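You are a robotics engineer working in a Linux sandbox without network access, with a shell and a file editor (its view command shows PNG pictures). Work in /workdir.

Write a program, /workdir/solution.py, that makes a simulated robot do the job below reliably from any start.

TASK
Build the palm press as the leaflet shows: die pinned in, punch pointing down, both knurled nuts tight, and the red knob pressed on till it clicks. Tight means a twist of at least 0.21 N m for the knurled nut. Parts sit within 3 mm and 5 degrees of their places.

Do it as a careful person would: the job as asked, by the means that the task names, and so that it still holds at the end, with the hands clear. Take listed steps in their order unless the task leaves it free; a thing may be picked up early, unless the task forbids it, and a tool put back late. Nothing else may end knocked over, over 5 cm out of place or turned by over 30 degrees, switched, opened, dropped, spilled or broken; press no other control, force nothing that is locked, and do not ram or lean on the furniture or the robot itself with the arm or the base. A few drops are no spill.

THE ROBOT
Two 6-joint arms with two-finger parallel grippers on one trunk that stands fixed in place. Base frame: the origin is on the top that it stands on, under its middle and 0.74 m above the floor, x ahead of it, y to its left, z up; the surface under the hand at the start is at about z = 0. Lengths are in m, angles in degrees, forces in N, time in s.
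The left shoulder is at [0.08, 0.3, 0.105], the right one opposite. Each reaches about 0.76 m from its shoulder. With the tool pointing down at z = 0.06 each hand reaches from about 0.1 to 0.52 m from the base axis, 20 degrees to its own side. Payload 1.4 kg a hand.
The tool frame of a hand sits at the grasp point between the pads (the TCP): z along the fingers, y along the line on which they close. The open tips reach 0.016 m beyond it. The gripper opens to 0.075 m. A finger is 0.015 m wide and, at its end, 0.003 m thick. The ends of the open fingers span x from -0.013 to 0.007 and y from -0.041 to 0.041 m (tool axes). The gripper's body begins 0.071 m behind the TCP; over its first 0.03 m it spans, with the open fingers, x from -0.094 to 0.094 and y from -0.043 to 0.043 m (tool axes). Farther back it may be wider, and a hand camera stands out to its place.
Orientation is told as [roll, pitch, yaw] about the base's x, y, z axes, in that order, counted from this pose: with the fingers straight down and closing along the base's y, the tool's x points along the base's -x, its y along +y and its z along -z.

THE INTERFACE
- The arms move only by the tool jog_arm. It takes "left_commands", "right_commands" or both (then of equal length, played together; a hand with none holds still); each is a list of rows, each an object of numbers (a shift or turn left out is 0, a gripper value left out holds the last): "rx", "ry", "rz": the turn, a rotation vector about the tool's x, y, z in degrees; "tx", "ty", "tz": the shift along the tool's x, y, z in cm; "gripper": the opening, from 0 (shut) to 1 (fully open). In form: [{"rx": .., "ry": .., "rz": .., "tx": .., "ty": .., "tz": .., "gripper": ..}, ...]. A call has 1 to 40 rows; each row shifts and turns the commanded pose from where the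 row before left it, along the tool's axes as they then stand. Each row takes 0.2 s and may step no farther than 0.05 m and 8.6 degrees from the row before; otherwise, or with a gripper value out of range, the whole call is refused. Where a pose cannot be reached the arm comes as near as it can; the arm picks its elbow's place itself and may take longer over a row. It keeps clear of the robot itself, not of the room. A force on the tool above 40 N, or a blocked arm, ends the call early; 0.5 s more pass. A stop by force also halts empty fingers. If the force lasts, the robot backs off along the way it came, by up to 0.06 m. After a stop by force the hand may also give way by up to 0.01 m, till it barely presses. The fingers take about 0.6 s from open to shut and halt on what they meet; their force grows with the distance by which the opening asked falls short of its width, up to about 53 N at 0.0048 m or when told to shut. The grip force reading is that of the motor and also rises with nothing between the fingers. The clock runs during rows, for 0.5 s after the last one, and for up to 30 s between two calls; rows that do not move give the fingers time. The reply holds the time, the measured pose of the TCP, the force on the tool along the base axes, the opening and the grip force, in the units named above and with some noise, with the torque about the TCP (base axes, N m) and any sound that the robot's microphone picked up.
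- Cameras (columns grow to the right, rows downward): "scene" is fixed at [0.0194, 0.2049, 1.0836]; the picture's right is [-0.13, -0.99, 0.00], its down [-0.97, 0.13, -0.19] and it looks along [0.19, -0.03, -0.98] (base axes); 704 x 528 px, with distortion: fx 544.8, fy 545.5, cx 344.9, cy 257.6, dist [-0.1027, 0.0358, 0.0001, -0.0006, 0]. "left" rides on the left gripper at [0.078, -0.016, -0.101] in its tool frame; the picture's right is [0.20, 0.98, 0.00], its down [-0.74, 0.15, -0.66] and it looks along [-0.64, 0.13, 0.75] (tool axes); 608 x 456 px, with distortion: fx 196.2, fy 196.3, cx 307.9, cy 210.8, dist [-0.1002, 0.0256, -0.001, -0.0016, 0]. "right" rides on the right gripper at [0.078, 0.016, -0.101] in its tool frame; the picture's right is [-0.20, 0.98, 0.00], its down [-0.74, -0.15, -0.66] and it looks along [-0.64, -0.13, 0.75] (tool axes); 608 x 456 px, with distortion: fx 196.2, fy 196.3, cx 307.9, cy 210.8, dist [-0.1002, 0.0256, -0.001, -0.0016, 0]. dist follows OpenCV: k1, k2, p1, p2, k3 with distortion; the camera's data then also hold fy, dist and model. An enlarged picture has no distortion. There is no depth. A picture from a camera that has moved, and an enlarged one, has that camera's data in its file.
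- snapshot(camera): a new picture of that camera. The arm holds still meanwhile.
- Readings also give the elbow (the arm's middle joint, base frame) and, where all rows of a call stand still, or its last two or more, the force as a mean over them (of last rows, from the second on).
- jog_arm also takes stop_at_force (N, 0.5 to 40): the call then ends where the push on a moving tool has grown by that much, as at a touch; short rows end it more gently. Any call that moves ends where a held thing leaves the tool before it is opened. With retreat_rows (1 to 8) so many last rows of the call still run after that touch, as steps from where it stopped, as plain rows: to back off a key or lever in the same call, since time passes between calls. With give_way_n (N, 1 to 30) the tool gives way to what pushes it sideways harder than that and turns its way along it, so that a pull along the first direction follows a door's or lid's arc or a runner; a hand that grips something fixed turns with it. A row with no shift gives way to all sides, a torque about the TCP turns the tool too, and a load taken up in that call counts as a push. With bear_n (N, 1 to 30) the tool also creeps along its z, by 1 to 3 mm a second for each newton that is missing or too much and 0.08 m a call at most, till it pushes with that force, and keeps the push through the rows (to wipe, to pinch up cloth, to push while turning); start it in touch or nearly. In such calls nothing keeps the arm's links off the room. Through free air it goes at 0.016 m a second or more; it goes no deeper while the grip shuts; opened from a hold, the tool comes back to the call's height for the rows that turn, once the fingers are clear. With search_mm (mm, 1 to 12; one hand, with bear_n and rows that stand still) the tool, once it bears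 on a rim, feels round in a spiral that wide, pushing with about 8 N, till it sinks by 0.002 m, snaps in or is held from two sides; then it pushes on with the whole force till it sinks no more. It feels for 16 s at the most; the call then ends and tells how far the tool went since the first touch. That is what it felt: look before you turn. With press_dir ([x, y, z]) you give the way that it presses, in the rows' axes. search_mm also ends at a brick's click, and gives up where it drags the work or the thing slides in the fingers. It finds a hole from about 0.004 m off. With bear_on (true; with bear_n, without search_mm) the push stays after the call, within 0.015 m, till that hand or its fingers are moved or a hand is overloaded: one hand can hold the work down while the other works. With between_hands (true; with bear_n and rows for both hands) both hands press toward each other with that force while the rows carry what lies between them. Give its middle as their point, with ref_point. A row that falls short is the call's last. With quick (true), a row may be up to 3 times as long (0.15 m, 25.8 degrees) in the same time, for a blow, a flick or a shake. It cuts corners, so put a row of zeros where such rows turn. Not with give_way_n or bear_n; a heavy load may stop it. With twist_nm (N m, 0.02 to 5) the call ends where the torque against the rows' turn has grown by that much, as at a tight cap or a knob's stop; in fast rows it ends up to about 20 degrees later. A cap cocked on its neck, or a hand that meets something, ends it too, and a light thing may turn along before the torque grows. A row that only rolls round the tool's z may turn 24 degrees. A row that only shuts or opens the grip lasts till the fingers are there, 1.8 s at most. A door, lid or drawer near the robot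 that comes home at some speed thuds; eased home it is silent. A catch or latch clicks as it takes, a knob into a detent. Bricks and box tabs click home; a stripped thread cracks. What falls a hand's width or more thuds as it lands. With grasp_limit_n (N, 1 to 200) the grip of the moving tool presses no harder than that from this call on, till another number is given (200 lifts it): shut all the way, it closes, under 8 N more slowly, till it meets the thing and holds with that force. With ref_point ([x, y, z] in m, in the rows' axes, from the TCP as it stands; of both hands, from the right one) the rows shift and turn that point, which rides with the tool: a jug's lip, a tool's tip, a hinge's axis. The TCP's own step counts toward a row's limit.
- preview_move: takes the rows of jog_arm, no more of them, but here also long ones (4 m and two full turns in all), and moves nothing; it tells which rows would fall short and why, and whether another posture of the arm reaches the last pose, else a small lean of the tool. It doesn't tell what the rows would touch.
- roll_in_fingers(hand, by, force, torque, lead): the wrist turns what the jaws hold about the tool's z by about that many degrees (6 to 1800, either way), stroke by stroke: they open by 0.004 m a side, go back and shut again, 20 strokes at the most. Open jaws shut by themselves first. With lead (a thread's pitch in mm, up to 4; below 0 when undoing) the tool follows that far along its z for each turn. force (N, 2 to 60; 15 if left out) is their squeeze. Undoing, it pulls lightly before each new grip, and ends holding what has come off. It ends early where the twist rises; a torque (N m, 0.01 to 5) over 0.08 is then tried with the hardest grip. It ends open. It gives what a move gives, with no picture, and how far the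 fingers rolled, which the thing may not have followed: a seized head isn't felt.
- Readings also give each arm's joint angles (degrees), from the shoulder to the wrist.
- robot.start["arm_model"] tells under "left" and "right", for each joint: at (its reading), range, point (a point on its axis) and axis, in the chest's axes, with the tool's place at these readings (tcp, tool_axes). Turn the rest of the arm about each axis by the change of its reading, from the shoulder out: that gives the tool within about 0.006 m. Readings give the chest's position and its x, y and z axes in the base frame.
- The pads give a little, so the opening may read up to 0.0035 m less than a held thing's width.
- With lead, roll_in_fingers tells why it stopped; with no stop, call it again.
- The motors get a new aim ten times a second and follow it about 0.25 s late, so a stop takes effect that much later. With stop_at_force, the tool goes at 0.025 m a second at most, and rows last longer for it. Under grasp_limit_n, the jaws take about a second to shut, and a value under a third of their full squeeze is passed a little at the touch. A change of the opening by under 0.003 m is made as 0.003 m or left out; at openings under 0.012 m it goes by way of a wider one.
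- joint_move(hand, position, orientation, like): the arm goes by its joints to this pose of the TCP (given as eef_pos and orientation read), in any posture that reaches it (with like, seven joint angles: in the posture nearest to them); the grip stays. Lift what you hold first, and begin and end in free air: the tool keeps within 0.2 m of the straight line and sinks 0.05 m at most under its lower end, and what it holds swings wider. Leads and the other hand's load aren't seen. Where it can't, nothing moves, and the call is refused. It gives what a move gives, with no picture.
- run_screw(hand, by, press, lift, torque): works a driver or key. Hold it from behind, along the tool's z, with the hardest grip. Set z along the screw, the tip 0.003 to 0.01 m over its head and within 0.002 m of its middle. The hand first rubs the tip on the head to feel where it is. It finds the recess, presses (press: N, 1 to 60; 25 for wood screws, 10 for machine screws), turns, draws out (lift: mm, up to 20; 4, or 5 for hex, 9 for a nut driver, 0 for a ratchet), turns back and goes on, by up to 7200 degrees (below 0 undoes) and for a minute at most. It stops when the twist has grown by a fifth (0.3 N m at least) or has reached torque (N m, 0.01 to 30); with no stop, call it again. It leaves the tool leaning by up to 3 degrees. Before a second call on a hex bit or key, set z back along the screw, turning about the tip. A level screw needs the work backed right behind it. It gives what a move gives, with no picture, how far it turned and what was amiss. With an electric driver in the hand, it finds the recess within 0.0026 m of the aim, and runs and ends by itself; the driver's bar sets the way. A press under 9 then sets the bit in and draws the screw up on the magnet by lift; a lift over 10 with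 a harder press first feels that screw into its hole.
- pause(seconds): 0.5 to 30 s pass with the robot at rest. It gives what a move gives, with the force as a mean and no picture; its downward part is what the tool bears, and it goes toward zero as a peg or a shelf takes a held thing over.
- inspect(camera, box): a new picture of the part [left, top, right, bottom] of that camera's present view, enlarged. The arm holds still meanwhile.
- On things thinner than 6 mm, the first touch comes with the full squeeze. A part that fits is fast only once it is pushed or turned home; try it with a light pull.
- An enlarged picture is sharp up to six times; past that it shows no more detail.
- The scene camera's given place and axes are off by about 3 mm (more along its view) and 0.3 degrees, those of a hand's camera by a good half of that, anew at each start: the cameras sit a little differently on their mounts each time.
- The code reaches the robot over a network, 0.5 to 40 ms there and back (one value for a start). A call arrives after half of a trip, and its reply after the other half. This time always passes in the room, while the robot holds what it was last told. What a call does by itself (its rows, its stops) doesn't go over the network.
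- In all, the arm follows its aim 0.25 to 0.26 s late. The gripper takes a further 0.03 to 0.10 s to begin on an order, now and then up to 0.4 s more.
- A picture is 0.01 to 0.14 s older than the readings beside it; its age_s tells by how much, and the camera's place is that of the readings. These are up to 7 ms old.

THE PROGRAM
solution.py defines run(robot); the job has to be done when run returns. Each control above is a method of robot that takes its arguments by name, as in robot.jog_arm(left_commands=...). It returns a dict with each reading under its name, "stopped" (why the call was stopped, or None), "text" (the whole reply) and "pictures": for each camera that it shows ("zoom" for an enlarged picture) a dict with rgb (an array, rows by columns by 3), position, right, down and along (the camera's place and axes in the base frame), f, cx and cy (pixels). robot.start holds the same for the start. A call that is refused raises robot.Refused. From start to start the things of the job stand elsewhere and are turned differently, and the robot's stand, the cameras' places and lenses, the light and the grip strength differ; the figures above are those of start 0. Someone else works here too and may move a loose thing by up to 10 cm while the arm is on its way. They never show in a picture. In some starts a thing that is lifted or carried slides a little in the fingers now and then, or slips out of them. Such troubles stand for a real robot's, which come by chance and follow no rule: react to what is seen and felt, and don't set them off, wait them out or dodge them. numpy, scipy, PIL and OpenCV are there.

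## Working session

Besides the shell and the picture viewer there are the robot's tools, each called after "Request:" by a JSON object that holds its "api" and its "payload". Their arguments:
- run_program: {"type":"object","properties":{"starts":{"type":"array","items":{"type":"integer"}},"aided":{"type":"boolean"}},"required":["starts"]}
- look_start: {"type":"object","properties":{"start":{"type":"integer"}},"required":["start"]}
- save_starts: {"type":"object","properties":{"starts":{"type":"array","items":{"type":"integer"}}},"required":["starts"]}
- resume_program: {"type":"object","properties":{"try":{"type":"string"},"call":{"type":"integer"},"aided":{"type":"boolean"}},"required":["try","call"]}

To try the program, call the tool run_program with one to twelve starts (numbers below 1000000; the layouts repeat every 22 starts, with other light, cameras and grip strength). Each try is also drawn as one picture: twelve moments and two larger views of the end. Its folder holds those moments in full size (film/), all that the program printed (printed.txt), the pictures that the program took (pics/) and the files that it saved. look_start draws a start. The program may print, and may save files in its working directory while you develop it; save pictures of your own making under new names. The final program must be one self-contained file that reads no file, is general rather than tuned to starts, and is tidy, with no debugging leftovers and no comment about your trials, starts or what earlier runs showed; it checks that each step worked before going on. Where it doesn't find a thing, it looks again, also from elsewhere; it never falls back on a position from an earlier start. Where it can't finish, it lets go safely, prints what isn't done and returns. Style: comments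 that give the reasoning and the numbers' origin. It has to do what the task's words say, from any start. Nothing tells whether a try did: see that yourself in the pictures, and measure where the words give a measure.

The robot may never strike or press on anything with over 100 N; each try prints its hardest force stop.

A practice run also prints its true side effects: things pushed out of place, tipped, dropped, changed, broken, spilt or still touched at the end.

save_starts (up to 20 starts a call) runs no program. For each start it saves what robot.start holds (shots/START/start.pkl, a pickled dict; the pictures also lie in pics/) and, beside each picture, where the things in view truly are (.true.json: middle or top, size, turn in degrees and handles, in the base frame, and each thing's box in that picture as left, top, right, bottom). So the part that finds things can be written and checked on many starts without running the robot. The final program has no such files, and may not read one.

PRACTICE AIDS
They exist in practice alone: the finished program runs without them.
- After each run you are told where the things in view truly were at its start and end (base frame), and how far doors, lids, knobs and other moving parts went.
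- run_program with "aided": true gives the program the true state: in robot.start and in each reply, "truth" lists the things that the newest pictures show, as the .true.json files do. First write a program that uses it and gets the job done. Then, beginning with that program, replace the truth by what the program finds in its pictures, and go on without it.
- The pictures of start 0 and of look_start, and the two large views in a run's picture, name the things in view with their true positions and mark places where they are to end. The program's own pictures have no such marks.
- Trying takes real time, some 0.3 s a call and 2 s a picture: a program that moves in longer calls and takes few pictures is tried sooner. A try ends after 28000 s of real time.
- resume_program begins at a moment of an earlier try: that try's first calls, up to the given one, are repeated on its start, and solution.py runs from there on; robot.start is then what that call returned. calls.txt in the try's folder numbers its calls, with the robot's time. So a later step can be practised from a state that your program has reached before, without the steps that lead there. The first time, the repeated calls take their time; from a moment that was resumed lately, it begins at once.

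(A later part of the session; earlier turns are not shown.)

```bash
cd /workdir/dev; wc -l src/*.py *.py; cat build.py; cat sub.py; cat aid.py
```

```text
   112 src/10_geometry.py
   145 src/20_shapes.py
   113 src/25_things.py
   134 src/30_pictures.py
   103 src/35_colours.py
   145 src/40_arm.py
   227 src/45_hand.py
   122 src/50_table.py
   166 src/55_finding.py
    91 src/60_survey.py
   379 src/70_handling.py
    79 src/80_fastening.py
   125 aid.py
    61 base.py
     7 build.py
    27 cal1.py
    19 cal2.py
    30 cal3.py
    27 cal4.py
    35 cal5.py
    20 cal6.py
     8 cal7.py
    29 cal8.py
     9 cmp.py
    27 dims.py
    34 dims2.py
    28 fd.py
    30 fd2.py
    19 grip.py
    47 kin.py
    21 kin0.py
    14 lay.py
     7 lay2.py
  1943 lib.py
     7 meas.py
    14 mont.py
    12 o_nut.py
    13 o_plan.py
     7 plot.py
    13 room.py
    18 stiff.py
    18 stiff2.py
     8 stops.py
     7 sub.py
    24 t_cal.py
    34 t_common.py
    40 t_seq.py
    51 t_settle.py
    24 t_views.py
     7 t_x.py
   109 vis.py
    12 vv.py
  4801 total
import glob,sys
src=''.join(open(f).read() for f in sorted(glob.glob('/workdir/dev/src/*.py')))
aid=open('/workdir/dev/aid.py').read()
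open('/workdir/dev/lib.py','w').write(src+'\n\n'+aid)
if len(sys.argv)>1:
    extra='' if sys.argv[1]=='final' else '\n\n'+aid+'\n\n'+open(sys.argv[1]).read()
    open('/workdir/solution.py','w').write(src.rstrip('\n')+'\n'+extra)
def sub(p,a,b):
    p='/workdir/dev/'+p if p.endswith('.py') else __import__('glob').glob('/workdir/dev/src/%s*.py'%p)[0]
    s=open(p).read();assert s.count(a)==1,(p,s.count(a),a);open(p,'w').write(s.replace(a,b))
def between(p,a,b,new):
    "replace from the start of a up to (not including) b; b=None: to the end"
    p='/workdir/dev/'+p if p.endswith('.py') else __import__('glob').glob('/workdir/dev/src/%s*.py'%p)[0]
    s=open(p).read();assert s.count(a)==1,(p,s.count(a),a);i=s.index(a);j=len(s) if b is None else s.index(b,i+1);open(p,'w').write(s[:i]+new+s[j:])
# ---- development helpers
import pickle,time,json,os,sys,traceback
np.set_printoptions(precision=2,suppress=True,linewidth=220)
NAMES={'brass die':DIE,'red die pin':PIN,'brass collar':COLLAR,'yellow press spring':SPRING,'white spacer':SPACER,'ram plate':RAM,'green crosshead':CROSSHEAD,'knurled nut':NUT,'push rod':ROD,'red palm knob':KNOB,'pin block':BLOCK,'wooden rest':REST,'leaflet':LEAFLET,'press base':BASE}
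def from_truth(t):
    k=NAMES.get(t['name'])
    if k is None:
        k=SPOOL if 'spool' in t['name'] else ROLL if 'roll' in t['name'] or 'webbing' in t['name'] else None
        if k is None: return None
    yaw=t['yaw']*DEG+(0 if k in(BLOCK,REST) else np.pi/2);c=np.array(t['centre'])
    if k is LEAFLET: return Thing(k,shift(c[0],c[1])@spin(yaw)@shift(-.029)@k.rests[0])
    return Thing(k,pose(rz(yaw),c-rz(yaw)@k.middle))
def true_things(reply): return [x for x in map(from_truth,reply['truth']) if x]
def drawn(pic,items,scale=1):
    im=cv2.resize(pic.rgb[...,::-1],None,fx=scale,fy=scale,interpolation=cv2.INTER_CUBIC)
    for solids,T in items:
        for u in outline(solids,T,pic,3)[1]: cv2.circle(im,tuple(np.round(((u+.5)*scale-.5)*16).astype(int)),8,(255,0,255),-1,cv2.LINE_AA,4)
    return im
def mm(d): return np.r_[d[:3]*1000,d[3:]/DEG]
class Rec:
    """records all calls (without pixels: those are in pics/)"""
    def __init__(s,robot):
        s.robot=robot;s.start=robot.start;s.Refused=robot.Refused;s.f=open('rec.pkl','wb');s.n=0;s.dump('start',{},robot.start)
    def dump(s,name,kw,r):
        r=dict(r)
        if 'pictures' in r: r['pictures']={c:{k:v for k,v in p.items() if k!='rgb'} for c,p in r['pictures'].items()}
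        pickle.dump((s.n,name,kw,r),s.f);s.f.flush()
    def __getattr__(s,name):
        def call(**kw):
            s.n+=1;r=getattr(s.robot,name)(**kw);s.dump(name,kw,r);return r
        return call
def load_rec(folder):
    f=open(folder+'/rec.pkl','rb');out=[]
    while True:
        try: out.append(pickle.load(f))
        except EOFError: break
    files=sorted((x for x in os.listdir(folder+'/pics') if x.endswith('.png') and not x.startswith('000_')),key=lambda x:int(x.split('_')[0]));k=0
    for n,name,kw,r in out:
        for c,p in (r.get('pictures') or {}).items():
            if n==0: p['file']=f'{folder}/pics/000_{c}.png'
            elif k<len(files): p['file']=f'{folder}/pics/{files[k]}';k+=1
    return out
def with_pixels(folder,e):
    r=dict(e[3])
    if r.get('pictures'): r['pictures']={c:dict(p,rgb=cv2.imread(p['file'])[...,::-1].copy()) for c,p in r['pictures'].items()}
    return r
class Replay:
    class Refused(Exception): pass
    class End(BaseException): pass
    def __init__(s,folder,until=None):
        s.folder=folder;s.log=load_rec(folder);s.start=with_pixels(folder,s.log[0]);s.n=0;s.until=until
    def __getattr__(s,name):
        def call(**kw):
            s.n+=1
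            if s.n>=len(s.log) or s.n==s.until or s.log[s.n][1]!=name: raise Replay.End(s.n)
            return with_pixels(s.folder,s.log[s.n])
        return call

NOTE=dict(n=0,robot=None,save=True)
def note(what,picture=None,kind=None,T=None,**kw):
    def f(v):
        if isinstance(v,np.ndarray): return str(mm(v) if v.shape==(6,) else v*1000)
        if isinstance(v,(float,np.floating)): return '%.1fmm'%(v*1000) if abs(v)<.2 and v!=0 else '%.2f'%v
        return str(v)
    n=NOTE['robot'].n if NOTE['robot'] else 0
    if picture is not None and NOTE['save']:
        NOTE['n']+=1;os.makedirs('n',exist_ok=True);im=drawn(picture,[(kind.solids,T)] if kind else [])
        cv2.imwrite('n/%03d_%s.jpg'%(NOTE['n'],what),im[::-1,::-1] if picture.rgb.shape[1]<700 else im);what+='#%d'%NOTE['n']
    print(n,what,kind.name if kind else '',*(k+'='+f(v) for k,v in kw.items()),flush=True)

class _P(pickle.Pickler):
    def persistent_id(s,o):
        if o is NOTE['robot']: return 'robot'
        if isinstance(o,(Kind,list)) and any(v is o for v in (HAND_BODY,*LOOSE,BASE,LEAFLET,ARM_FOOT,ARM_LINK,WHOLE_HAND)) or (isinstance(o,type) and o.__name__ in globals() and globals()[o.__name__] is o and o.__module__==Thing.__module__):
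            for k,v in globals().items():
                if v is o: return k
class _U(pickle.Unpickler):
    def persistent_load(s,k): return NOTE['robot'] if k=='robot' else globals()[k]
def save_state(*x):
    n=NOTE['robot'].n;os.makedirs('st',exist_ok=True)
    for a in x[0].arms+[x[0].scene]: a.lens.hiders=[];a.lens.smooth=None;a.lens.rgb=a.lens.rgb[:1]
    for a in x[0].arms: a.reply={k:v for k,v in a.reply.items() if k!='pictures'}
    _P(open('st/%d.pkl'%n,'wb')).dump(x);print('state',n)
def load_state(run,n):
    NOTE['robot'].n=n
    return _U(open('/workdir/runs/%s/st/%d.pkl'%(run,n),'rb')).load()

def keep_view(what,pic,kind,T):
    "saves a picture with its camera for fitting sizes later"
    os.makedirs('v',exist_ok=True);NOTE['v']=NOTE.get('v',0)+1
    d=dict(rgb=pic.rgb,right=pic.T[:3,0],down=pic.T[:3,1],along=pic.T[:3,2],position=pic.eye,f=pic.focal[0],fy=pic.focal[1],cx=pic.centre[0],cy=pic.centre[1])
    arm=NOTE['arm']
    pickle.dump(dict(what=what,pic=d,grey=pic.grey,kind=kind.name,T=T,tool=arm.pose,opening=arm.opening),open('v/%03d_%s_%s.pkl'%(NOTE['v'],what,kind.name.replace(' ','')),'wb'))
def load_views(pattern):
    import glob;out=[]
    for f in sorted(glob.glob(pattern)):
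        v=pickle.load(open(f,'rb'));p=v['pic']=Picture(v['pic']);p.grey=v['grey'];v['file']=f
        p.hiders=[(HAND_BODY,v['tool'])]+[(pieces,v['tool']@shift(y=sign*(v['opening']/2-MM))) for sign,pieces in FINGERS.items()];out.append(v)
    return out

def keep_patch(pic,paint,patch):
    "saves a picture with pose and hiders for tuning the search offline"
    if not NOTE.get('keep'): return
    os.makedirs('v',exist_ok=True);NOTE['v']=NOTE.get('v',0)+1
    import copy;p=copy.copy(pic);p.smooth=None
    if paint is not None and pic.dist.any(): p=None
    _P(open('v/%03d.pkl'%NOTE['v'],'wb')).dump((p,paint,patch))
def load_patch(f):
    p,paint,patch=_U(open(f,'rb')).load()
    if p is not None: p.smooth=cv2.GaussianBlur(p.rgb.astype(np.float32),(0,0),1.0)
    return p,paint,patch
def layout(k):
    "true things of a layout from the saved starts"
    import glob;out={}
    for f in glob.glob('/workdir/shots/%d/pics/*.true.json'%(k%22)):
        for t in json.load(open(f))['things']: out[t['name'],*np.round(t['centre'],2)]=t
    return list(out.values())
def compare(things,truth):
    left=list(things);bad=[];errs=[]
    for t in truth:
        x=from_truth(t);c=np.array(t['centre'])
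        m=min((y for y in left if y.kind is x.kind),key=lambda y:norm(y.middle-c),default=None)
        if m is None or norm(m.middle-c)>(.05 if x.kind is LEAFLET else .02): bad.append('MISS %s %s'%(t['name'],c))
        else: left.remove(m);errs.append('%s %.0f/%.2f'%(x.kind.name[:6],norm(m.middle-c)*1000,m.score))
    print(*errs,sep=', ');print(*bad,*('EXTRA %s %s %.2f'%(y.kind.name,y.middle,y.score) for y in left),sep='; ')
```

```bash
cd /workdir/dev; cat src/00* src/10_geometry.py src/20_shapes.py src/25_things.py
```

```text
import itertools

import cv2
import numpy as np
from scipy.ndimage import percentile_filter
from scipy.optimize import least_squares
from scipy.spatial import ConvexHull
from scipy.spatial.transform import Rotation

MM = 0.001
DEG = np.pi / 180
UP = np.array([0.0, 0.0, 1.0])


class Trouble(Exception):
    """A step did not work out; the text says what was seen or felt."""


# ---------------------------------------------------------------- rigid poses

def pose(rot=np.eye(3), at=(0, 0, 0)):
    T = np.eye(4)
    T[:3, :3], T[:3, 3] = rot, at
    return T


def shift(x=0.0, y=0.0, z=0.0):
    return pose(at=(x, y, z))


def spin(angle):
    return pose(rz(angle))


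def inv(T):
    return pose(T[:3, :3].T, -T[:3, :3].T @ T[:3, 3])


def apply(T, points):
    return np.asarray(points) @ T[:3, :3].T + T[:3, 3]


def turn(vector):
    return cv2.Rodrigues(np.array(vector, float))[0]


def turn_of(rot):
    return Rotation.from_matrix(rot).as_rotvec()


def rx(angle):
    return turn((angle, 0, 0))


def ry(angle):
    return turn((0, angle, 0))


def rz(angle):
    return turn((0, 0, angle))


def tipping(direction):
    """The least turn that takes the z axis to this direction."""
    return Rotation.align_vectors([direction], [UP])[0].as_matrix()


def nudged(T, step):
    """T shifted by step[:3] and turned about its own origin by step[3:], both in world axes."""
    return pose(turn(step[3:]) @ T[:3, :3], T[:3, 3] + step[:3])


def between(A, B):
    """The step that nudges A into B."""
    return np.r_[B[:3, 3] - A[:3, 3], turn_of(B[:3, :3] @ A[:3, :3].T)]


def raised(T, height):
    return shift(z=height) @ T


def norm(vector):
    return float(np.linalg.norm(vector))


def wrap(angle):
    return (angle + np.pi) % (2 * np.pi) - np.pi


def yaw_of(T):
    return np.arctan2(T[1, 0] - T[0, 1], T[0, 0] + T[1, 1])


def lean_of(T):
    return np.arccos(np.clip(T[2, 2], -1, 1))


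FINGERS_DOWN = np.diag([-1.0, 1.0, -1.0])


def hand(at, heading, tilt):
    """A tool pose: its camera faces `heading`, and the fingers lean that way by `tilt`."""
    return pose(rz(heading) @ ry(-tilt) @ FINGERS_DOWN, at)


def heading_of(T):
    return np.arctan2(-T[0, 1], T[1, 1])


def tilt_of(T):
    return np.arctan2(-T[2, 0], -T[2, 2])


# ---------------------------------------------------------------- solids
# Every thing is a few boxes and cylinders in a frame of its own, given in mm. The same solids
# serve to draw its edges, to tell what it hides and to keep the hand clear of it.

SKIN = 0.2 * MM     # an edge lying on a solid's surface does not count as hidden by that solid


class Box:
    def __init__(self, x, y, z, paint=None, edges=True):
        self.low, self.high = np.array([x, y, z], float).T * MM
        self.paint, self.edges = paint, edges
        self.corners = np.array(list(itertools.product(*zip(self.low, self.high))))

    def outline(self, eye, step):
        """Points and directions along the edges that border a face turned to the eye."""
        points, along = [np.zeros((0, 3))], [np.zeros((0, 3))]
        for a, b, c in ((0, 1, 2), (1, 2, 0), (2, 0, 1)):
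            n = max(2, int((self.high[a] - self.low[a]) / step))
            run = self.low[a] + (np.arange(n) + 0.5) / n * (self.high[a] - self.low[a])
            faces = [((self.low[k], eye[k] < self.low[k]), (self.high[k], eye[k] > self.high[k]))
                     for k in (b, c)]
            for (at_b, sees_b), (at_c, sees_c) in itertools.product(*faces):
                if sees_b or sees_c:
                    p = np.empty((n, 3))
                    p[:, a], p[:, b], p[:, c] = run, at_b, at_c
                    points.append(p)
                    along.append(np.tile(np.eye(3)[a], (n, 1)))
        return np.vstack(points), np.vstack(along)

    def hides(self, eye, points):
        ray = points - eye
        ray[np.abs(ray) < 1e-9] = 1e-9
        a, b = (self.low + SKIN - eye) / ray, (self.high - SKIN - eye) / ray
        enter, leave = np.minimum(a, b).max(1), np.maximum(a, b).min(1)
        return (enter < leave) & (enter < 1) & (leave > 0)

    def distance(self, points):
        out = np.maximum(self.low - points, points - self.high)
        return np.linalg.norm(np.maximum(out, 0), axis=-1) + np.minimum(out.max(-1), 0)


class Cylinder:
    """Upright, from z[0] to z[1], with bevels of 45 degrees added on at its foot and its top."""

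    def __init__(self, diameter, z, paint=None, at=(0, 0), edges=True, bevels=(0, 0)):
        self.centre, self.radius, self.z = np.array(at) * MM, diameter * MM / 2, np.array(z) * MM
        self.paint, self.edges, self.bevels = paint, edges, np.array(bevels) * MM
        self.corners = np.vstack([self.rim(height, 16)[0] for height in self.z + self.bevels * [-1, 1]])

    def rim(self, height, n):
        angle = (np.arange(n) + 0.5) * 2 * np.pi / n
        out = np.c_[np.cos(angle), np.sin(angle), np.zeros(n)]
        return np.r_[self.centre, height] + self.radius * out, np.cross(UP, out), out

    def outline(self, eye, step):
        """The seen parts of both rims and the two lines where the side turns away."""
        points, along = [], []
        for height, bevel, sense in zip(self.z, self.bevels, (-1, 1)):
            p, t, out = self.rim(height, max(12, int(2 * np.pi * self.radius / step)))
            side, face = ((eye - p) * out).sum(1), (eye[2] - height) * sense
            rims = [(p, (side > 0) | (face + side * (bevel > 0) > 0))]
            if bevel:
                rims.append((p + bevel * (sense * UP - out), (face + side > 0) | (face > bevel)))
            points += [rim[seen] for rim, seen in rims]
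            along += [t[seen] for _, seen in rims]
        off = eye[:2] - self.centre
        if norm(off) > 1.05 * self.radius:
            n = max(2, int((self.z[1] - self.z[0]) / step))
            run = self.z[0] + (np.arange(n) + 0.5) / n * (self.z[1] - self.z[0])
            for side in (1, -1):
                angle = np.arctan2(off[1], off[0]) + side * np.arccos(self.radius / norm(off))
                foot = self.centre + self.radius * np.array([np.cos(angle), np.sin(angle)])
                points.append(np.c_[np.tile(foot, (n, 1)), run])
                along.append(np.tile(UP, (n, 1)))
        return np.vstack(points), np.vstack(along)

    def hides(self, eye, points):
        ray, off = points - eye, eye[:2] - self.centre
        ray[np.abs(ray) < 1e-9] = 1e-9
        a, b = (ray[:, :2] ** 2).sum(1), ray[:, :2] @ off
        square = b * b - a * (off @ off - (self.radius - SKIN) ** 2)
        root = np.sqrt(np.maximum(square, 0))
        foot, top = (self.z[0] + SKIN - eye[2]) / ray[:, 2], (self.z[1] - SKIN - eye[2]) / ray[:, 2]
        enter = np.maximum((-b - root) / a, np.minimum(foot, top))
        leave = np.minimum((-b + root) / a, np.maximum(foot, top))
        return (square > 0) & (enter < leave) & (enter < 1) & (leave > 0)

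    def distance(self, points):
        side = np.linalg.norm(points[..., :2] - self.centre, axis=-1) - self.radius
        ends = np.maximum(self.z[0] - points[..., 2], points[..., 2] - self.z[1])
        return (np.hypot(np.maximum(side, 0), np.maximum(ends, 0))
                + np.minimum(np.maximum(side, ends), 0))


class Circle(Cylinder):
    """The rim of a hole or an inlay, on a face that looks up (facing 1) or down (-1)."""

    def __init__(self, diameter, z, at=(0, 0), facing=1, paint=None):
        super().__init__(diameter, (z, z), paint, at)
        self.facing = facing

    def outline(self, eye, step):
        p, t, _ = self.rim(self.z[0], max(12, int(2 * np.pi * self.radius / step)))
        n = len(p) if (eye[2] - self.z[0]) * self.facing > 0 else 0
        return p[:n], t[:n]

    def hides(self, eye, points):
        return np.zeros(len(points), bool)

    def distance(self, points):
        return np.ones(points.shape[:-1])


class Wedge:
    """A convex piece of the hand; it hides things, but its edges are not used."""

    def __init__(self, corners):
        self.corners, self.paint, self.edges = np.array(corners, float) * MM, None, False
        planes = np.unique(ConvexHull(self.corners).equations.round(9), axis=0)
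        self.normals, self.offsets = planes[:, :3], planes[:, 3]

    def hides(self, eye, points):
        rate = (points - eye) @ self.normals.T
        rate[np.abs(rate) < 1e-9] = 1e-9
        cut = -(self.normals @ eye + self.offsets) / rate
        enter, leave = np.where(rate < 0, cut, 0).max(1), np.where(rate > 0, cut, 1).min(1)
        return enter < leave


def surface_points(solids, step=6 * MM):
    """Points spread over the solids' surfaces, for tests of clearance."""
    found = []
    for solid in solids:
        if isinstance(solid, Circle):
            continue
        points = [solid.corners]
        for triangle in solid.corners[ConvexHull(solid.corners).simplices]:
            n = int(max(norm(triangle[k] - triangle[k - 1]) for k in range(3)) / step * 2) + 1
            shares = [(i, j, n - i - j) for i in range(n + 1) for j in range(n + 1 - i)]
            points.append(np.array(shares) / n @ triangle)
        points = np.vstack(points)
        first = np.unique(np.round(points / step), axis=0, return_index=True)[1]
        found.append(points[np.union1d(first, np.arange(len(solid.corners)))])
    return np.vstack(found)


# ---------------------------------------------------------------- the things of the job
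# Sizes were measured in enlarged pictures. A part's frame lies in the middle of its underside,
# as it sits in the finished press; the press's x points away from the robot.

class Kind:
    """A sort of thing.

    grips: (pinch point, closing axis, width, how far below that point the fingertips may go);
    rests: the other ways in which it can lie on the
    table, as turns from upright; alike: the turns that leave it looking and working the same.
    """

    def __init__(self, name, solids, count=1, grips=(), rests=(), alike=(), round_=False):
        self.name, self.solids, self.count, self.round = name, solids, count, round_
        self.grips = [(np.array(point) * MM, np.eye(3)[axis], width * MM, below * MM)
                      for point, axis, width, below in grips]
        self.paint = next((solid.paint for solid in solids if solid.paint), None)
        self.corners = np.vstack([solid.corners for solid in solids])
        self.middle = (self.corners.min(0) + self.corners.max(0)) / 2
        self.painted = np.vstack([solid.corners for solid in solids if solid.paint == self.paint])
        self.radius = np.linalg.norm(self.corners - self.middle, axis=1).max()
        self.rests = [self.resting(rot) for rot in (np.eye(3), *rests)]
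        self.alike = [pose(rot, self.middle - rot @ self.middle) for rot in (np.eye(3), *alike)]
        self.skin = surface_points(solids) if grips else None

    def resting(self, rot):
        """The pose on the table with this turn, its middle over the origin."""
        return pose(rot, [*-(rot @ self.middle)[:2], -(self.corners @ rot[2]).min()])


HALF_TURN, OVER, TOPPLED = rz(np.pi), ry(np.pi), ry(np.pi / 2)
POST_X, POST_Y, PIN_X, PLATE_TOP, POST_TOP, STUD_TOP = 12, 58, -26, 24, 127, 148
POSTS = [(POST_X, POST_Y), (POST_X, -POST_Y)]


def ring(name, diameter, height, rounding, paint):
    return Kind(name, [Cylinder(diameter, (rounding, height - rounding), paint), Circle(12.9, height),
                       Circle(12.9, 0, facing=-1)], count=2, round_=True,
                grips=[((0, 0, height / 2 + 1), 1, diameter, min(height / 2 - 2, 14))], rests=[TOPPLED], alike=[OVER])


BASE = Kind("press base", [
    Box((-54.9, 54.9), (-84.9, 84.9), (2.6, PLATE_TOP), "green"), Circle(8.6, PLATE_TOP, (PIN_X, 0)),
    Box((30.6, 36.7), (-28.7, 28.7), (PLATE_TOP, 29.3)),
    *(Box((-5.6, 30.6), side, (PLATE_TOP, 29.3)) for side in ((22.8, 28.7), (-28.7, -22.8))),
    *(solid for at in POSTS for solid in (
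        Cylinder(11.9, (PLATE_TOP, POST_TOP), at=at), Cylinder(7.85, (POST_TOP, 147.3), at=at),
        Circle(5.9, STUD_TOP, at)))])
BASE.rests = [np.eye(4)]
DIE = Kind("die", [
    Box((-18, 18), (-22, 22), (0, 19.7), "warm"), Box((-50, -18), (-12, 12), (0, 5.6), "warm"),
    Circle(9.2, 5.6, (-38, 0)), Circle(9.2, 0, (-38, 0), -1),
    Box((-4.2, 4.2), (-12.7, 12.7), (19.69, 19.7))],
    grips=[((-2, 0, 14.5), 1, 44, 7)], rests=[OVER, TOPPLED, rx(np.pi / 2), rx(-np.pi / 2)])
PIN = Kind("die pin", [Cylinder(16, (17, 33.75), "red", bevels=(0, 1.25)),
                       Cylinder(8, (1.3, 17), bevels=(1.3, 0))], round_=True,
           grips=[((0, 0, 27), 1, 16, 7.5)], rests=[OVER, ry(77 * DEG)])
COLLAR = ring("collar", 21.8, 20, 0.25, "warm")
SPRING = ring("spring", 20.5, 40, 1.1, "warm")
SPACER = ring("spacer", 22, 28, 0.4, "pale")
RAM = Kind("ram plate", [
    Box((-16, 16), (-75, 75), (16, 30), "pale"), Box((-4, 4), (-12.5, 12.5), (0, 16)),
    Cylinder(19, (30, 38), "pale"), Circle(11.8, 38),
    *(Circle(13.2, z, (0, y), facing) for y in (POST_Y, -POST_Y) for z, facing in ((30, 1), (16, -1)))],
    grips=[((0, 0, 23), 0, 32, 10), ((0, 0, 19), 2, 38, 10)], alike=[HALF_TURN],
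    rests=[TOPPLED, rx(14.4 * DEG)])
CROSSHEAD = Kind("crosshead", [
    Box((-14.9, 14.9), (-74.9, 74.9), (0, 12), "green"),
    *(Circle(bore, z, (0, y), facing) for y, bore in ((POST_Y, 9.1), (0, 11), (-POST_Y, 9.1))
      for z, facing in ((12, 1), (0, -1)))],
    grips=[((0, 0, 8), 0, 30, 5.5)], rests=[TOPPLED], alike=[HALF_TURN, OVER, OVER @ HALF_TURN])
NUT = Kind("knurled nut", [
    Cylinder(29.6, (6.7, 17), "pale", bevels=(0, 1)), Circle(15.7, 18, paint="warm"), Circle(8.6, 17.4),
    Cylinder(15.7, (0, 6.7), "warm"), Circle(8.6, 0.6, facing=-1)], count=2, round_=True,
    grips=[((0, 0, 12), 1, 29, 8.5)], rests=[OVER, TOPPLED])
ROD = Kind("push rod", [Cylinder(9.85, (1, 73), bevels=(1, 0)), Cylinder(7.85, (73, 84), "warm", bevels=(0, 1))],
           round_=True, grips=[((0, 0, 60), 1, 10, 12)], rests=[TOPPLED])
KNOB = Kind("knob", [Cylinder(42, (15, 24), "red"), Cylinder(22, (0.2, 15), "red"),
                     Cylinder(30, (24, 27.5), "red", edges=False), Cylinder(14, (24, 30), "red", edges=False)],
            round_=True, grips=[((0, 0, 19.5), 1, 42, 10)], rests=[OVER])
BLOCK = Kind("pin block", [Box((-50, 50), (-25, 25), (0, 22), "warm")], alike=[HALF_TURN])
REST = Kind("wooden rest", [Box((-30, 30), (-24, 24), (0, 6), "warm"),
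                            *(Box(x, (-24, 24), (0, 24), "warm") for x in ((-42, -30), (30, 42)))],
            alike=[HALF_TURN])
# The leaflet stands like a desk calendar; it is known by its green "from above" panel.
LEAFLET = Kind("leaflet", [Box((0, 3), (-210, 210), (0, 297)), Box((-0.5, 0), (-174, -67), (13, 82), "green")])
LEAFLET.rests = [LEAFLET.resting(ry(27 * DEG))]
SPOOL = Kind("spool", [Cylinder(92, (86, 90), "warm"), Cylinder(92, (0, 86), edges=False)], round_=True)
ROLL = Kind("roll", [Cylinder(124, (0, 25), "warm")], round_=True)
PARTS = [DIE, PIN, COLLAR, SPRING, RAM, SPACER, CROSSHEAD, NUT, ROD, KNOB]
LOOSE = [*PARTS, BLOCK, REST, SPOOL, ROLL]


class Thing:
    """One thing and where it is taken to be; `built` once it sits in the press."""

    def __init__(self, kind, T, score=1.0):
        self.kind, self.T, self.score, self.built = kind, T, score, False

    @property
    def middle(self):
        return apply(self.T, self.kind.middle)

    @property
    def corners(self):
        return apply(self.T, self.kind.corners)

    def distance(self, points):
        local = apply(inv(self.T), points)
        return np.min([solid.distance(local) for solid in self.kind.solids
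                       if not isinstance(solid, Circle)], axis=0)cat: 'src/00*': No such file or directory
```

```bash
cd /workdir/dev; cat src/30_pictures.py src/35_colours.py src/40_arm.py
```

```text
# ---------------------------------------------------------------- measuring in pictures

class Picture:
    """A picture, its lens, and the camera's pose T (x to the right, y down, z along the view)."""

    def __init__(self, data):
        self.rgb = data["rgb"]
        self.size = np.array(self.rgb.shape[1::-1])
        u, _, v = np.linalg.svd(np.array([data["right"], data["down"], data["along"]]).T)
        self.T = self.read = pose(u @ v, data["position"])
        self.focal = np.array([data["f"], data.get("fy", data["f"])])
        self.centre = np.array([data["cx"], data["cy"]])
        self.dist = np.array(data["dist"][:4]) if "dist" in data else np.zeros(4)
        self.smooth = cv2.GaussianBlur(self.rgb.astype(np.float32), (0, 0), 1.0)
        self.hiders = []    # (solids, pose) of whatever is known to stand in the view

    @property
    def eye(self):
        return self.T[:3, 3]

    def project(self, points):
        local = apply(inv(self.T), points)
        x, y = (local[..., k] / np.maximum(local[..., 2], 1e-3) for k in (0, 1))
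        k1, k2, p1, p2 = self.dist
        r2 = np.minimum(x * x + y * y, 9.0)
        k = 1 + k1 * r2 + k2 * r2 * r2
        return np.stack([x * k + 2 * p1 * x * y + p2 * (r2 + 2 * x * x),
                         y * k + p1 * (r2 + 2 * y * y) + 2 * p2 * x * y], -1) * self.focal + self.centre

    def rays(self, pixels):
        flat = (np.reshape(pixels, (-1, 1, 2)) - self.centre) / self.focal
        flat = cv2.undistortPoints(flat, np.eye(3), self.dist)[:, 0]
        return np.c_[flat, np.ones(len(flat))] @ self.T[:3, :3].T

    def on_level(self, pixels, z):
        """Where the pixels' rays meet the level z; far away if they never do."""
        rays = self.rays(pixels)
        return self.eye + rays * (z - self.eye[2]) / np.minimum(rays[:, 2:], -1e-3)

    def shows(self, points, border=3):
        """Which points lie inside the frame and behind nothing known."""
        pixels = self.project(points)
        shown = ((pixels > border) & (pixels < self.size - 1 - border)).all(1)
        shown &= (points - self.eye) @ self.T[:3, 2] > 0.01
        for solids, T in self.hiders:
            shown &= ~hidden(solids, T, self.eye, points)
        return shown


def hidden(solids, T, eye, points):
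    back = inv(T)
    eye, points = apply(back, eye), apply(back, points)
    # Only rays that pass through the ball round the solids need a closer test.
    corners = np.vstack([solid.corners for solid in solids])
    middle, rays = corners.mean(0), points - eye
    aside = ((middle - eye) ** 2).sum() - (rays @ (middle - eye)) ** 2 / ((rays ** 2).sum(1) + 1e-12)
    hid = aside < 1.05 * ((corners - middle) ** 2).sum(1).max()
    if hid.any():
        hid[hid] = np.any([solid.hides(eye, points[hid]) for solid in solids], axis=0)
    return hid


def outline(solids, T, picture, spacing=4):
    """Points every few pixels along the edges in view, their pixels and their normals there."""
    eye = apply(inv(T), picture.eye)
    drawn = [solid.outline(eye, spacing * norm(eye - solid.corners.mean(0)) / picture.focal[0])
             for solid in solids if solid.edges]
    points = apply(T, np.vstack([p for p, _ in drawn]))
    along = np.vstack([t for _, t in drawn]) @ T[:3, :3].T
    shown = picture.shows(points) & ~hidden(solids, T, picture.eye, points)
    points, along = points[shown], along[shown]
    pixels = picture.project(points)
    run = picture.project(points + 0.1 * MM * along) - pixels
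    run /= np.linalg.norm(run, axis=1, keepdims=True) + 1e-12
    return points, pixels, np.c_[-run[:, 1], run[:, 0]]


def find_edges(picture, pixels, normals, reach):
    """Along each normal: how far off the likeliest change of colour lies, and how sharp it is."""
    steps = np.arange(-reach - 1, reach + 1.01, 0.5)
    across = (pixels[:, None] + steps[:, None] * normals[:, None]).astype(np.float32)
    aside = (normals[:, None, ::-1] * [1, -1]).astype(np.float32)
    colour = sum(cv2.remap(picture.smooth, across + np.float32(k) * aside, None, cv2.INTER_CUBIC,
                           borderMode=cv2.BORDER_REPLICATE) for k in (-1.5, 0, 1.5)) / 3
    slope, steps = np.linalg.norm(colour[:, 2:] - colour[:, :-2], axis=2), steps[1:-1]
    before, here, after = slope[:, :-2], slope[:, 1:-1], slope[:, 2:]
    nearness = np.exp(-0.5 * (steps[1:-1] / (0.7 * reach)) ** 2)
    merit = np.where((here >= before) & (here > after), np.sqrt(here) * nearness, 0)
    best = np.arange(len(merit)), merit.argmax(1)
    a, b, c = before[best], here[best], after[best]
    offset = steps[1:-1][best[1]] + 0.25 * (a - c) / np.minimum(a - 2 * b + c, -1e-6)
    return offset, np.where(merit[best] > 0, b, 0)


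def spread(across, up, lean, yaw):
    """The covariance of a pose from its deviations in mm and degrees."""
    return np.diag(np.r_[np.array([across, across, up]) * MM, np.array([lean, lean, yaw]) * DEG] ** 2)


def fit(solids, T, pictures, covariance, reaches=(12, 8, 5, 3, 3, 2), about=(0, 0, 0)):
    """Move the solids till their edges lie on those of the pictures.

    The search narrows through `reaches` (pixels), and the pose is held to T by `covariance`,
    which counts from the point `about` of the solids' frame. Returns the pose, the share of
    edge points that agree within a pixel, and the new covariance.
    """
    start, prior, agreement = T @ pose(at=about), np.linalg.inv(covariance), 0.0
    now, information = start, prior
    for reach in reaches:
        rows, offsets, sharpness = [], [], []
        for picture in pictures:
            points, pixels, normals = outline(solids, now @ pose(at=-np.array(about)), picture)
            if len(points):
                pull = np.stack([((picture.project(points + 1e-5 * axis) - pixels) * normals).sum(1)
                                 for axis in np.eye(3)], axis=1) / 1e-5
                rows.append(np.c_[pull, np.cross(points - now[:3, 3], pull)])
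                offset, sharp = find_edges(picture, pixels, normals, reach)
                offsets.append(offset)
                sharpness.append(sharp)
        if sum(map(len, rows)) < 10:
            return T, 0.0, covariance
        J, offset, sharp = np.vstack(rows), np.concatenate(offsets), np.concatenate(sharpness)
        step, gone = np.zeros(6), between(start, now)
        for scale in np.array([0.6, 0.4, 0.25, 0.25]) * reach:
            # Faint and stray edges count less. Neighbouring points err alike, so each one is
            # taken as good to 2 pixels only.
            weight = np.clip((sharp - 1.5) / 5, 0, 1) / (1 + ((offset - J @ step) / scale) ** 2) ** 2 / 4
            information = (J.T * weight) @ J + prior
            step = np.linalg.solve(information, (J.T * weight) @ offset - prior @ gone)
        now = nudged(now, step)
        agreement = np.mean((np.abs(offset - J @ step) < 1) & (sharp > 3))
    return now @ pose(at=-np.array(about)), agreement, np.linalg.inv(information)


# ---------------------------------------------------------------- finding things in pictures

def ramp(value, low, high):
    return np.clip((value - low) / (high - low), 0, 1)


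def table_colour(picture):
    """The table is grey, so its median colour in a wide picture gives the light's cast."""
    grid = np.mgrid[0.1:0.45:0.02, -0.5:0.5:0.02, 0:1].reshape(3, -1).T
    columns, rows = picture.project(grid[picture.shows(grid)]).astype(int).T
    return np.median(picture.smooth[rows, columns] if len(rows) > 20
                     else picture.smooth.reshape(-1, 3), axis=0)


def paints(image, grey, window):
    """For each pixel, how surely (0 to 1) it is red, warm (brass, yellow, wood), green or pale.

    Pale is what outshines the table within `window` pixels, so that sunlit patches do not count.
    """
    r, g, b = np.moveaxis(np.log(image * (grey.mean() / grey).astype(np.float32) + 12), 2, 0)
    red = ramp(r - g, 0.35, 0.55) * ramp((r - g) - (g - b), 0.15, 0.35)
    warm = ramp(r - b, 0.25, 0.45) * ramp(g - b, 0.12, 0.25) * (1 - red)
    green = ramp(g - r, 0.12, 0.25) * ramp(g - b, -0.08, 0.0)
    g = np.ascontiguousarray(g)
    # The opening alone would take the shadows round things for the table's own brightness.
    step = max(int(window / 8), 1)
    table = np.maximum(cv2.morphologyEx(g, cv2.MORPH_OPEN, np.ones((int(window) | 1,) * 2, np.uint8)),
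                       cv2.resize(percentile_filter(g[::step, ::step], 35, 15), g.shape[::-1]))
    pale = ramp(g - table, 0.2, 0.4) * (1 - np.maximum(np.maximum(red, warm), green))
    return {"green": green, "red": red, "pale": pale, "warm": warm}


class Clues:
    """A picture shrunk to `grain` metres a pixel at some point: its paints, and its edges by direction."""

    def __init__(self, picture, point, grain):
        self.picture = picture
        depth = (point - picture.eye) @ picture.T[:3, 2]
        self.scale = float(np.clip(depth / picture.focal[0] / grain, 0.1, 1))
        image = cv2.resize(picture.rgb, None, fx=self.scale, fy=self.scale,
                           interpolation=cv2.INTER_AREA).astype(np.float32)
        # No pale part is over 45 mm wide.
        self.paints = paints(image, picture.grey, 45 * MM / depth * picture.focal[0] * self.scale)
        light = cv2.GaussianBlur(np.log(image + 12), (0, 0), 0.7)
        dx, dy = (cv2.Sobel(light, -1, 1 - k, k) / 8 for k in (0, 1))
        self.edges = []
        for angle in np.arange(8) * np.pi / 8:
            c, s = np.float32(np.cos(angle)), np.float32(np.sin(angle))
            across = np.linalg.norm(dx * c + dy * s, axis=2) - np.linalg.norm(dy * c - dx * s, axis=2)
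            self.edges.append(ramp(across, 0.01, 0.12))

    def shrunk(self, pixels):
        return (pixels + 0.5) * self.scale - 0.5

    def stencil(self, kind, T, corner, size):
        """Masks of where each paint of the kind shows, and (under None) of the whole thing."""
        masks = {}
        for solid in kind.solids:
            shape = self.shrunk(self.picture.project(apply(T, solid.corners))) - corner
            hull = cv2.convexHull((np.clip(shape, -2000, 2000) * 16).astype(np.int32))
            for paint in {solid.paint, None}:
                cv2.fillConvexPoly(masks.setdefault(paint, np.zeros(size[::-1], np.uint8)), hull, 1, shift=4)
        return masks

    def match(self, kind, T, reach):
        """Slide the thing, as it would look at T, up to `reach` shrunk pixels each way.

        Returns the best merit (edges where it has edges, its paint inside and none round it;
        1 at most) and the shift in pixels of the picture.
        """
        _, pixels, normals = outline(kind.solids, T, self.picture, 2 / self.scale)
        if len(pixels) < 12:
            return 0.0, np.zeros(2)
        pixels = np.round(self.shrunk(pixels)).astype(int)
        corner, size = pixels.min(0) - 4, np.ptp(pixels, axis=0) + 9

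        def window(image, outside):
            move = np.float32([[1, 0, reach - corner[0]], [0, 1, reach - corner[1]]])
            return cv2.warpAffine(image, move, tuple(size + 2 * reach), flags=cv2.INTER_NEAREST,
                                  borderValue=outside)

        span = 2 * reach + 1
        edges = [window(image, 0.3) for image in self.edges]
        bins = np.round(np.arctan2(normals[:, 1], normals[:, 0]) / (np.pi / 8)).astype(int) % 8
        merit = sum(edges[k][y:y + span, x:x + span] for (x, y), k in zip(pixels - corner, bins)) / len(bins)
        masks = self.stencil(kind, T, corner, size)
        inside = masks[kind.paint]
        band = (cv2.dilate(masks[None], np.ones((7, 7), np.uint8))
                - cv2.dilate(masks[None], np.ones((3, 3), np.uint8)))
        template = (inside / max(inside.sum(), 1) - band / max(band.sum(), 1)).astype(np.float32)
        merit += cv2.matchTemplate(window(self.paints[kind.paint], 0.5), template, cv2.TM_CCORR)
        _, best, _, at = cv2.minMaxLoc(merit)
        return best / 2, (np.array(at) - reach) / self.scale

    def slide(self, kind, T, distance):
        """The merit and pose of the thing after sliding it up to `distance` over the table."""
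        middle = apply(T, kind.middle)
        depth = max((middle - self.picture.eye) @ self.picture.T[:3, 2], 0.03)
        merit, move = self.match(kind, T, int(distance / depth * self.picture.focal[0] * self.scale) + 1)
        found = self.picture.on_level(self.picture.project(middle) + move, middle[2])[0]
        return merit, pose(at=found - middle) @ T

# ---------------------------------------------------------------- the arms
# Link lengths and joint ranges are those of robot.start["arm_model"], taken to the posture with
# the upper arm upright and the fingers down. Its third joint is fixed and is left out here.

ARM_BASE = {"left": np.array([0.06, 0.3, 0.105]), "right": np.array([0.06, -0.3, 0.105])}
MIRROR = {"left": 1.0, "right": -1.0}
SHOULDER_OUT, UPPER_ARM, FOREARM, WRIST_DROP = 0.02, 0.264, np.array([0.245, 0.0, 0.06]), 0.074
WRIST_TO_TCP = np.array([0.044, 0.0, 0.1663])
JOINT_LOW = np.array([-148, -88, 2, -88, 2, -118]) * DEG
JOINT_HIGH = np.array([173, 118, 175, 88, 178, 118]) * DEG
FULL_GAP = 0.075


def rotations(axis, angles):
    """One rotation matrix about x, y or z (axis 0, 1, 2) for each angle."""
    b, c = (axis + 1) % 3, (axis + 2) % 3
    R = np.zeros((len(angles), 3, 3))
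    R[:, axis, axis] = 1
    R[:, b, b] = R[:, c, c] = np.cos(angles)
    R[:, c, b] = np.sin(angles)
    R[:, b, c] = -R[:, c, b]
    return R


def forward(side, q):
    """Tool poses, and the shoulder, elbow and two wrist points, for rows of joint angles."""
    q, s = np.atleast_2d(q), MIRROR[side]
    swing = rotations(2, -s * q[:, 0])
    pitch = np.cumsum(q[:, 1:4] - [0, np.pi / 2, np.pi / 2], axis=1)
    upper, fore, wrist = (swing @ rotations(1, pitch[:, k]) for k in range(3))
    links = [swing[:, :, 0] * SHOULDER_OUT, upper[:, :, 2] * UPPER_ARM, fore @ FOREARM,
             -wrist[:, :, 2] * WRIST_DROP]
    joints = ARM_BASE[side] + np.cumsum(np.stack(links, axis=1), axis=1)
    T = np.tile(np.eye(4), (len(q), 1, 1))
    T[:, :3, :3] = (wrist @ rotations(0, s * (q[:, 4] - np.pi / 2))
                    @ rotations(2, s * q[:, 5]) @ FINGERS_DOWN)
    T[:, :3, 3] = joints[:, 3] + T[:, :3, :3] @ WRIST_TO_TCP
    return T, joints


def inverse(side, T):
    """Joint angles (elbow up) for tool poses; NaN where the arm is too short."""
    T, s = np.reshape(T, (-1, 4, 4)), MIRROR[side]
    wrist = T[:, :3, 3] - T[:, :3, :3] @ WRIST_TO_TCP - ARM_BASE[side]
    swing = np.arctan2(wrist[:, 1], wrist[:, 0])
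    M = rotations(2, -swing) @ T[:, :3, :3] @ FINGERS_DOWN
    pitch = np.arctan2(M[:, 0, 2], M[:, 2, 2])
    sway, roll = -np.arcsin(np.clip(M[:, 1, 2], -1, 1)), np.arctan2(M[:, 1, 0], M[:, 1, 1])
    out = np.hypot(wrist[:, 0], wrist[:, 1]) - SHOULDER_OUT + WRIST_DROP * np.sin(pitch)
    up = wrist[:, 2] + WRIST_DROP * np.cos(pitch)
    span = np.hypot(out, up)
    cosine = (UPPER_ARM ** 2 + span ** 2 - FOREARM @ FOREARM) / (2 * UPPER_ARM * span)
    upper = np.arctan2(out, up) - np.arccos(np.where(np.abs(cosine) <= 1, cosine, np.nan))
    fore = (np.arctan2(FOREARM[2], FOREARM[0])
            - np.arctan2(up - UPPER_ARM * np.cos(upper), out - UPPER_ARM * np.sin(upper)))
    return np.c_[-s * swing, upper, fore - upper + np.pi / 2, pitch - fore + np.pi / 2,
                 s * sway + np.pi / 2, s * roll]


def joint_room(q):
    """How far the joint nearest to its end is from it; below zero out of reach."""
    return np.nan_to_num(np.minimum(q - JOINT_LOW, JOINT_HIGH - q).min(-1), nan=-1.0)


def read_pose(reply, side):
    rot = Rotation.from_euler("xyz", reply[side + "_orientation"], degrees=True).as_matrix()
    return pose(rot @ FINGERS_DOWN, reply[side + "_eef_pos"])


class ArmError:
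    """Where the hand truly is for given readings, learnt anew from pictures of the press.

    Terms: a zero error for each joint, sag of the four joints that carry weight, a shift and a
    lean of the arm's foot, and the seat of the camera on the hand.
    """

    # What to expect before any picture: the wrist carries most of the "2 to 6 degrees", and the
    # camera's seat is off by "a good half" of 3 mm and 0.3 degrees.
    SPREAD = np.r_[np.array([2.0, 1.0, 1.0, 3.0, 3.0, 3.0]) * DEG,
                   np.array([0.75, 1.2, 4.5, 4.5]) * DEG,
                   np.array([30.0, 30.0, 6.0]) * MM, np.array([0.5, 1.0]) * DEG,
                   np.full(3, 1.5 * MM), np.full(3, 0.2 * DEG)]

    def __init__(self, side, mount):
        self.side, self.mount = side, mount
        self.forget()

    def forget(self):
        self.terms, self.sightings = np.zeros(len(self.SPREAD)), []

    def recentre(self):
        """Shift the world so that the arm's foot stands where it is said to; returns that shift."""
        move = shift(*-self.terms[10:12])
        self.sightings = [(q, move @ camera, weight) for q, camera, weight in self.sightings]
        self.terms[10:12] = 0
        return move

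    def tool(self, q, terms=None):
        x = self.terms if terms is None else terms
        q = np.atleast_2d(q)
        T, joints = forward(self.side, q)
        # Sag follows the lever of the hand's weight, which acts about 0.07 m beyond the wrist.
        lever = (joints[:, 3] + 0.07 * T[:, :3, 2])[:, None] - joints
        swing = -MIRROR[self.side] * q[:, :1]
        ahead = lever[..., 0] * np.cos(swing) + lever[..., 1] * np.sin(swing)
        aside = lever[:, 3:, 1] * np.cos(swing) - lever[:, 3:, 0] * np.sin(swing)
        bent = q + x[:6]
        bent[:, 1:5] += x[6:10] * np.c_[ahead[:, :3], -MIRROR[self.side] * aside]
        foot = ARM_BASE[self.side]
        stand = pose(turn((x[13], x[14], 0)), foot + x[10:13]) @ pose(at=-foot)
        return stand @ forward(self.side, bent)[0]

    def seat(self, terms=None):
        """The camera's pose in the tool's frame."""
        return nudged(self.mount, (self.terms if terms is None else terms)[15:])

    def joints(self, T):
        """The readings at which the tool truly has the poses T."""
        T = np.reshape(T, (-1, 4, 4))
        aim = T
        for _ in range(4):
            q = inverse(self.side, aim)
            aim = aim @ np.linalg.inv(self.tool(np.nan_to_num(q))) @ T
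        return inverse(self.side, aim)

    def learn(self, q, camera, covariance):
        """Add one sighting (the camera's true pose at readings q) and fit all terms again."""
        slack = np.diag(np.r_[np.full(3, 0.3 * MM), np.full(3, 0.08 * DEG)] ** 2)
        weight = np.linalg.cholesky(np.linalg.inv(covariance + slack)).T
        self.sightings.append((q, camera, weight))
        Q, C, W = (np.array(column) for column in zip(*self.sightings[-40:]))

        def misfit(scaled):
            x = scaled * self.SPREAD
            P = self.tool(Q, x) @ self.seat(x)
            off = np.c_[P[:, :3, 3] - C[:, :3, 3],
                        turn_of(P[:, :3, :3] @ C[:, :3, :3].transpose(0, 2, 1))]
            off = np.einsum("nij,nj->ni", W, off)
            # A sighting that is many deviations out is a misfit and counts less.
            damp = (1 + (off ** 2).sum(1, keepdims=True) / 30) ** -0.25
            return np.r_[(off * damp).ravel(), scaled]

        self.terms = least_squares(misfit, self.terms / self.SPREAD, max_nfev=8).x * self.SPREAD
```

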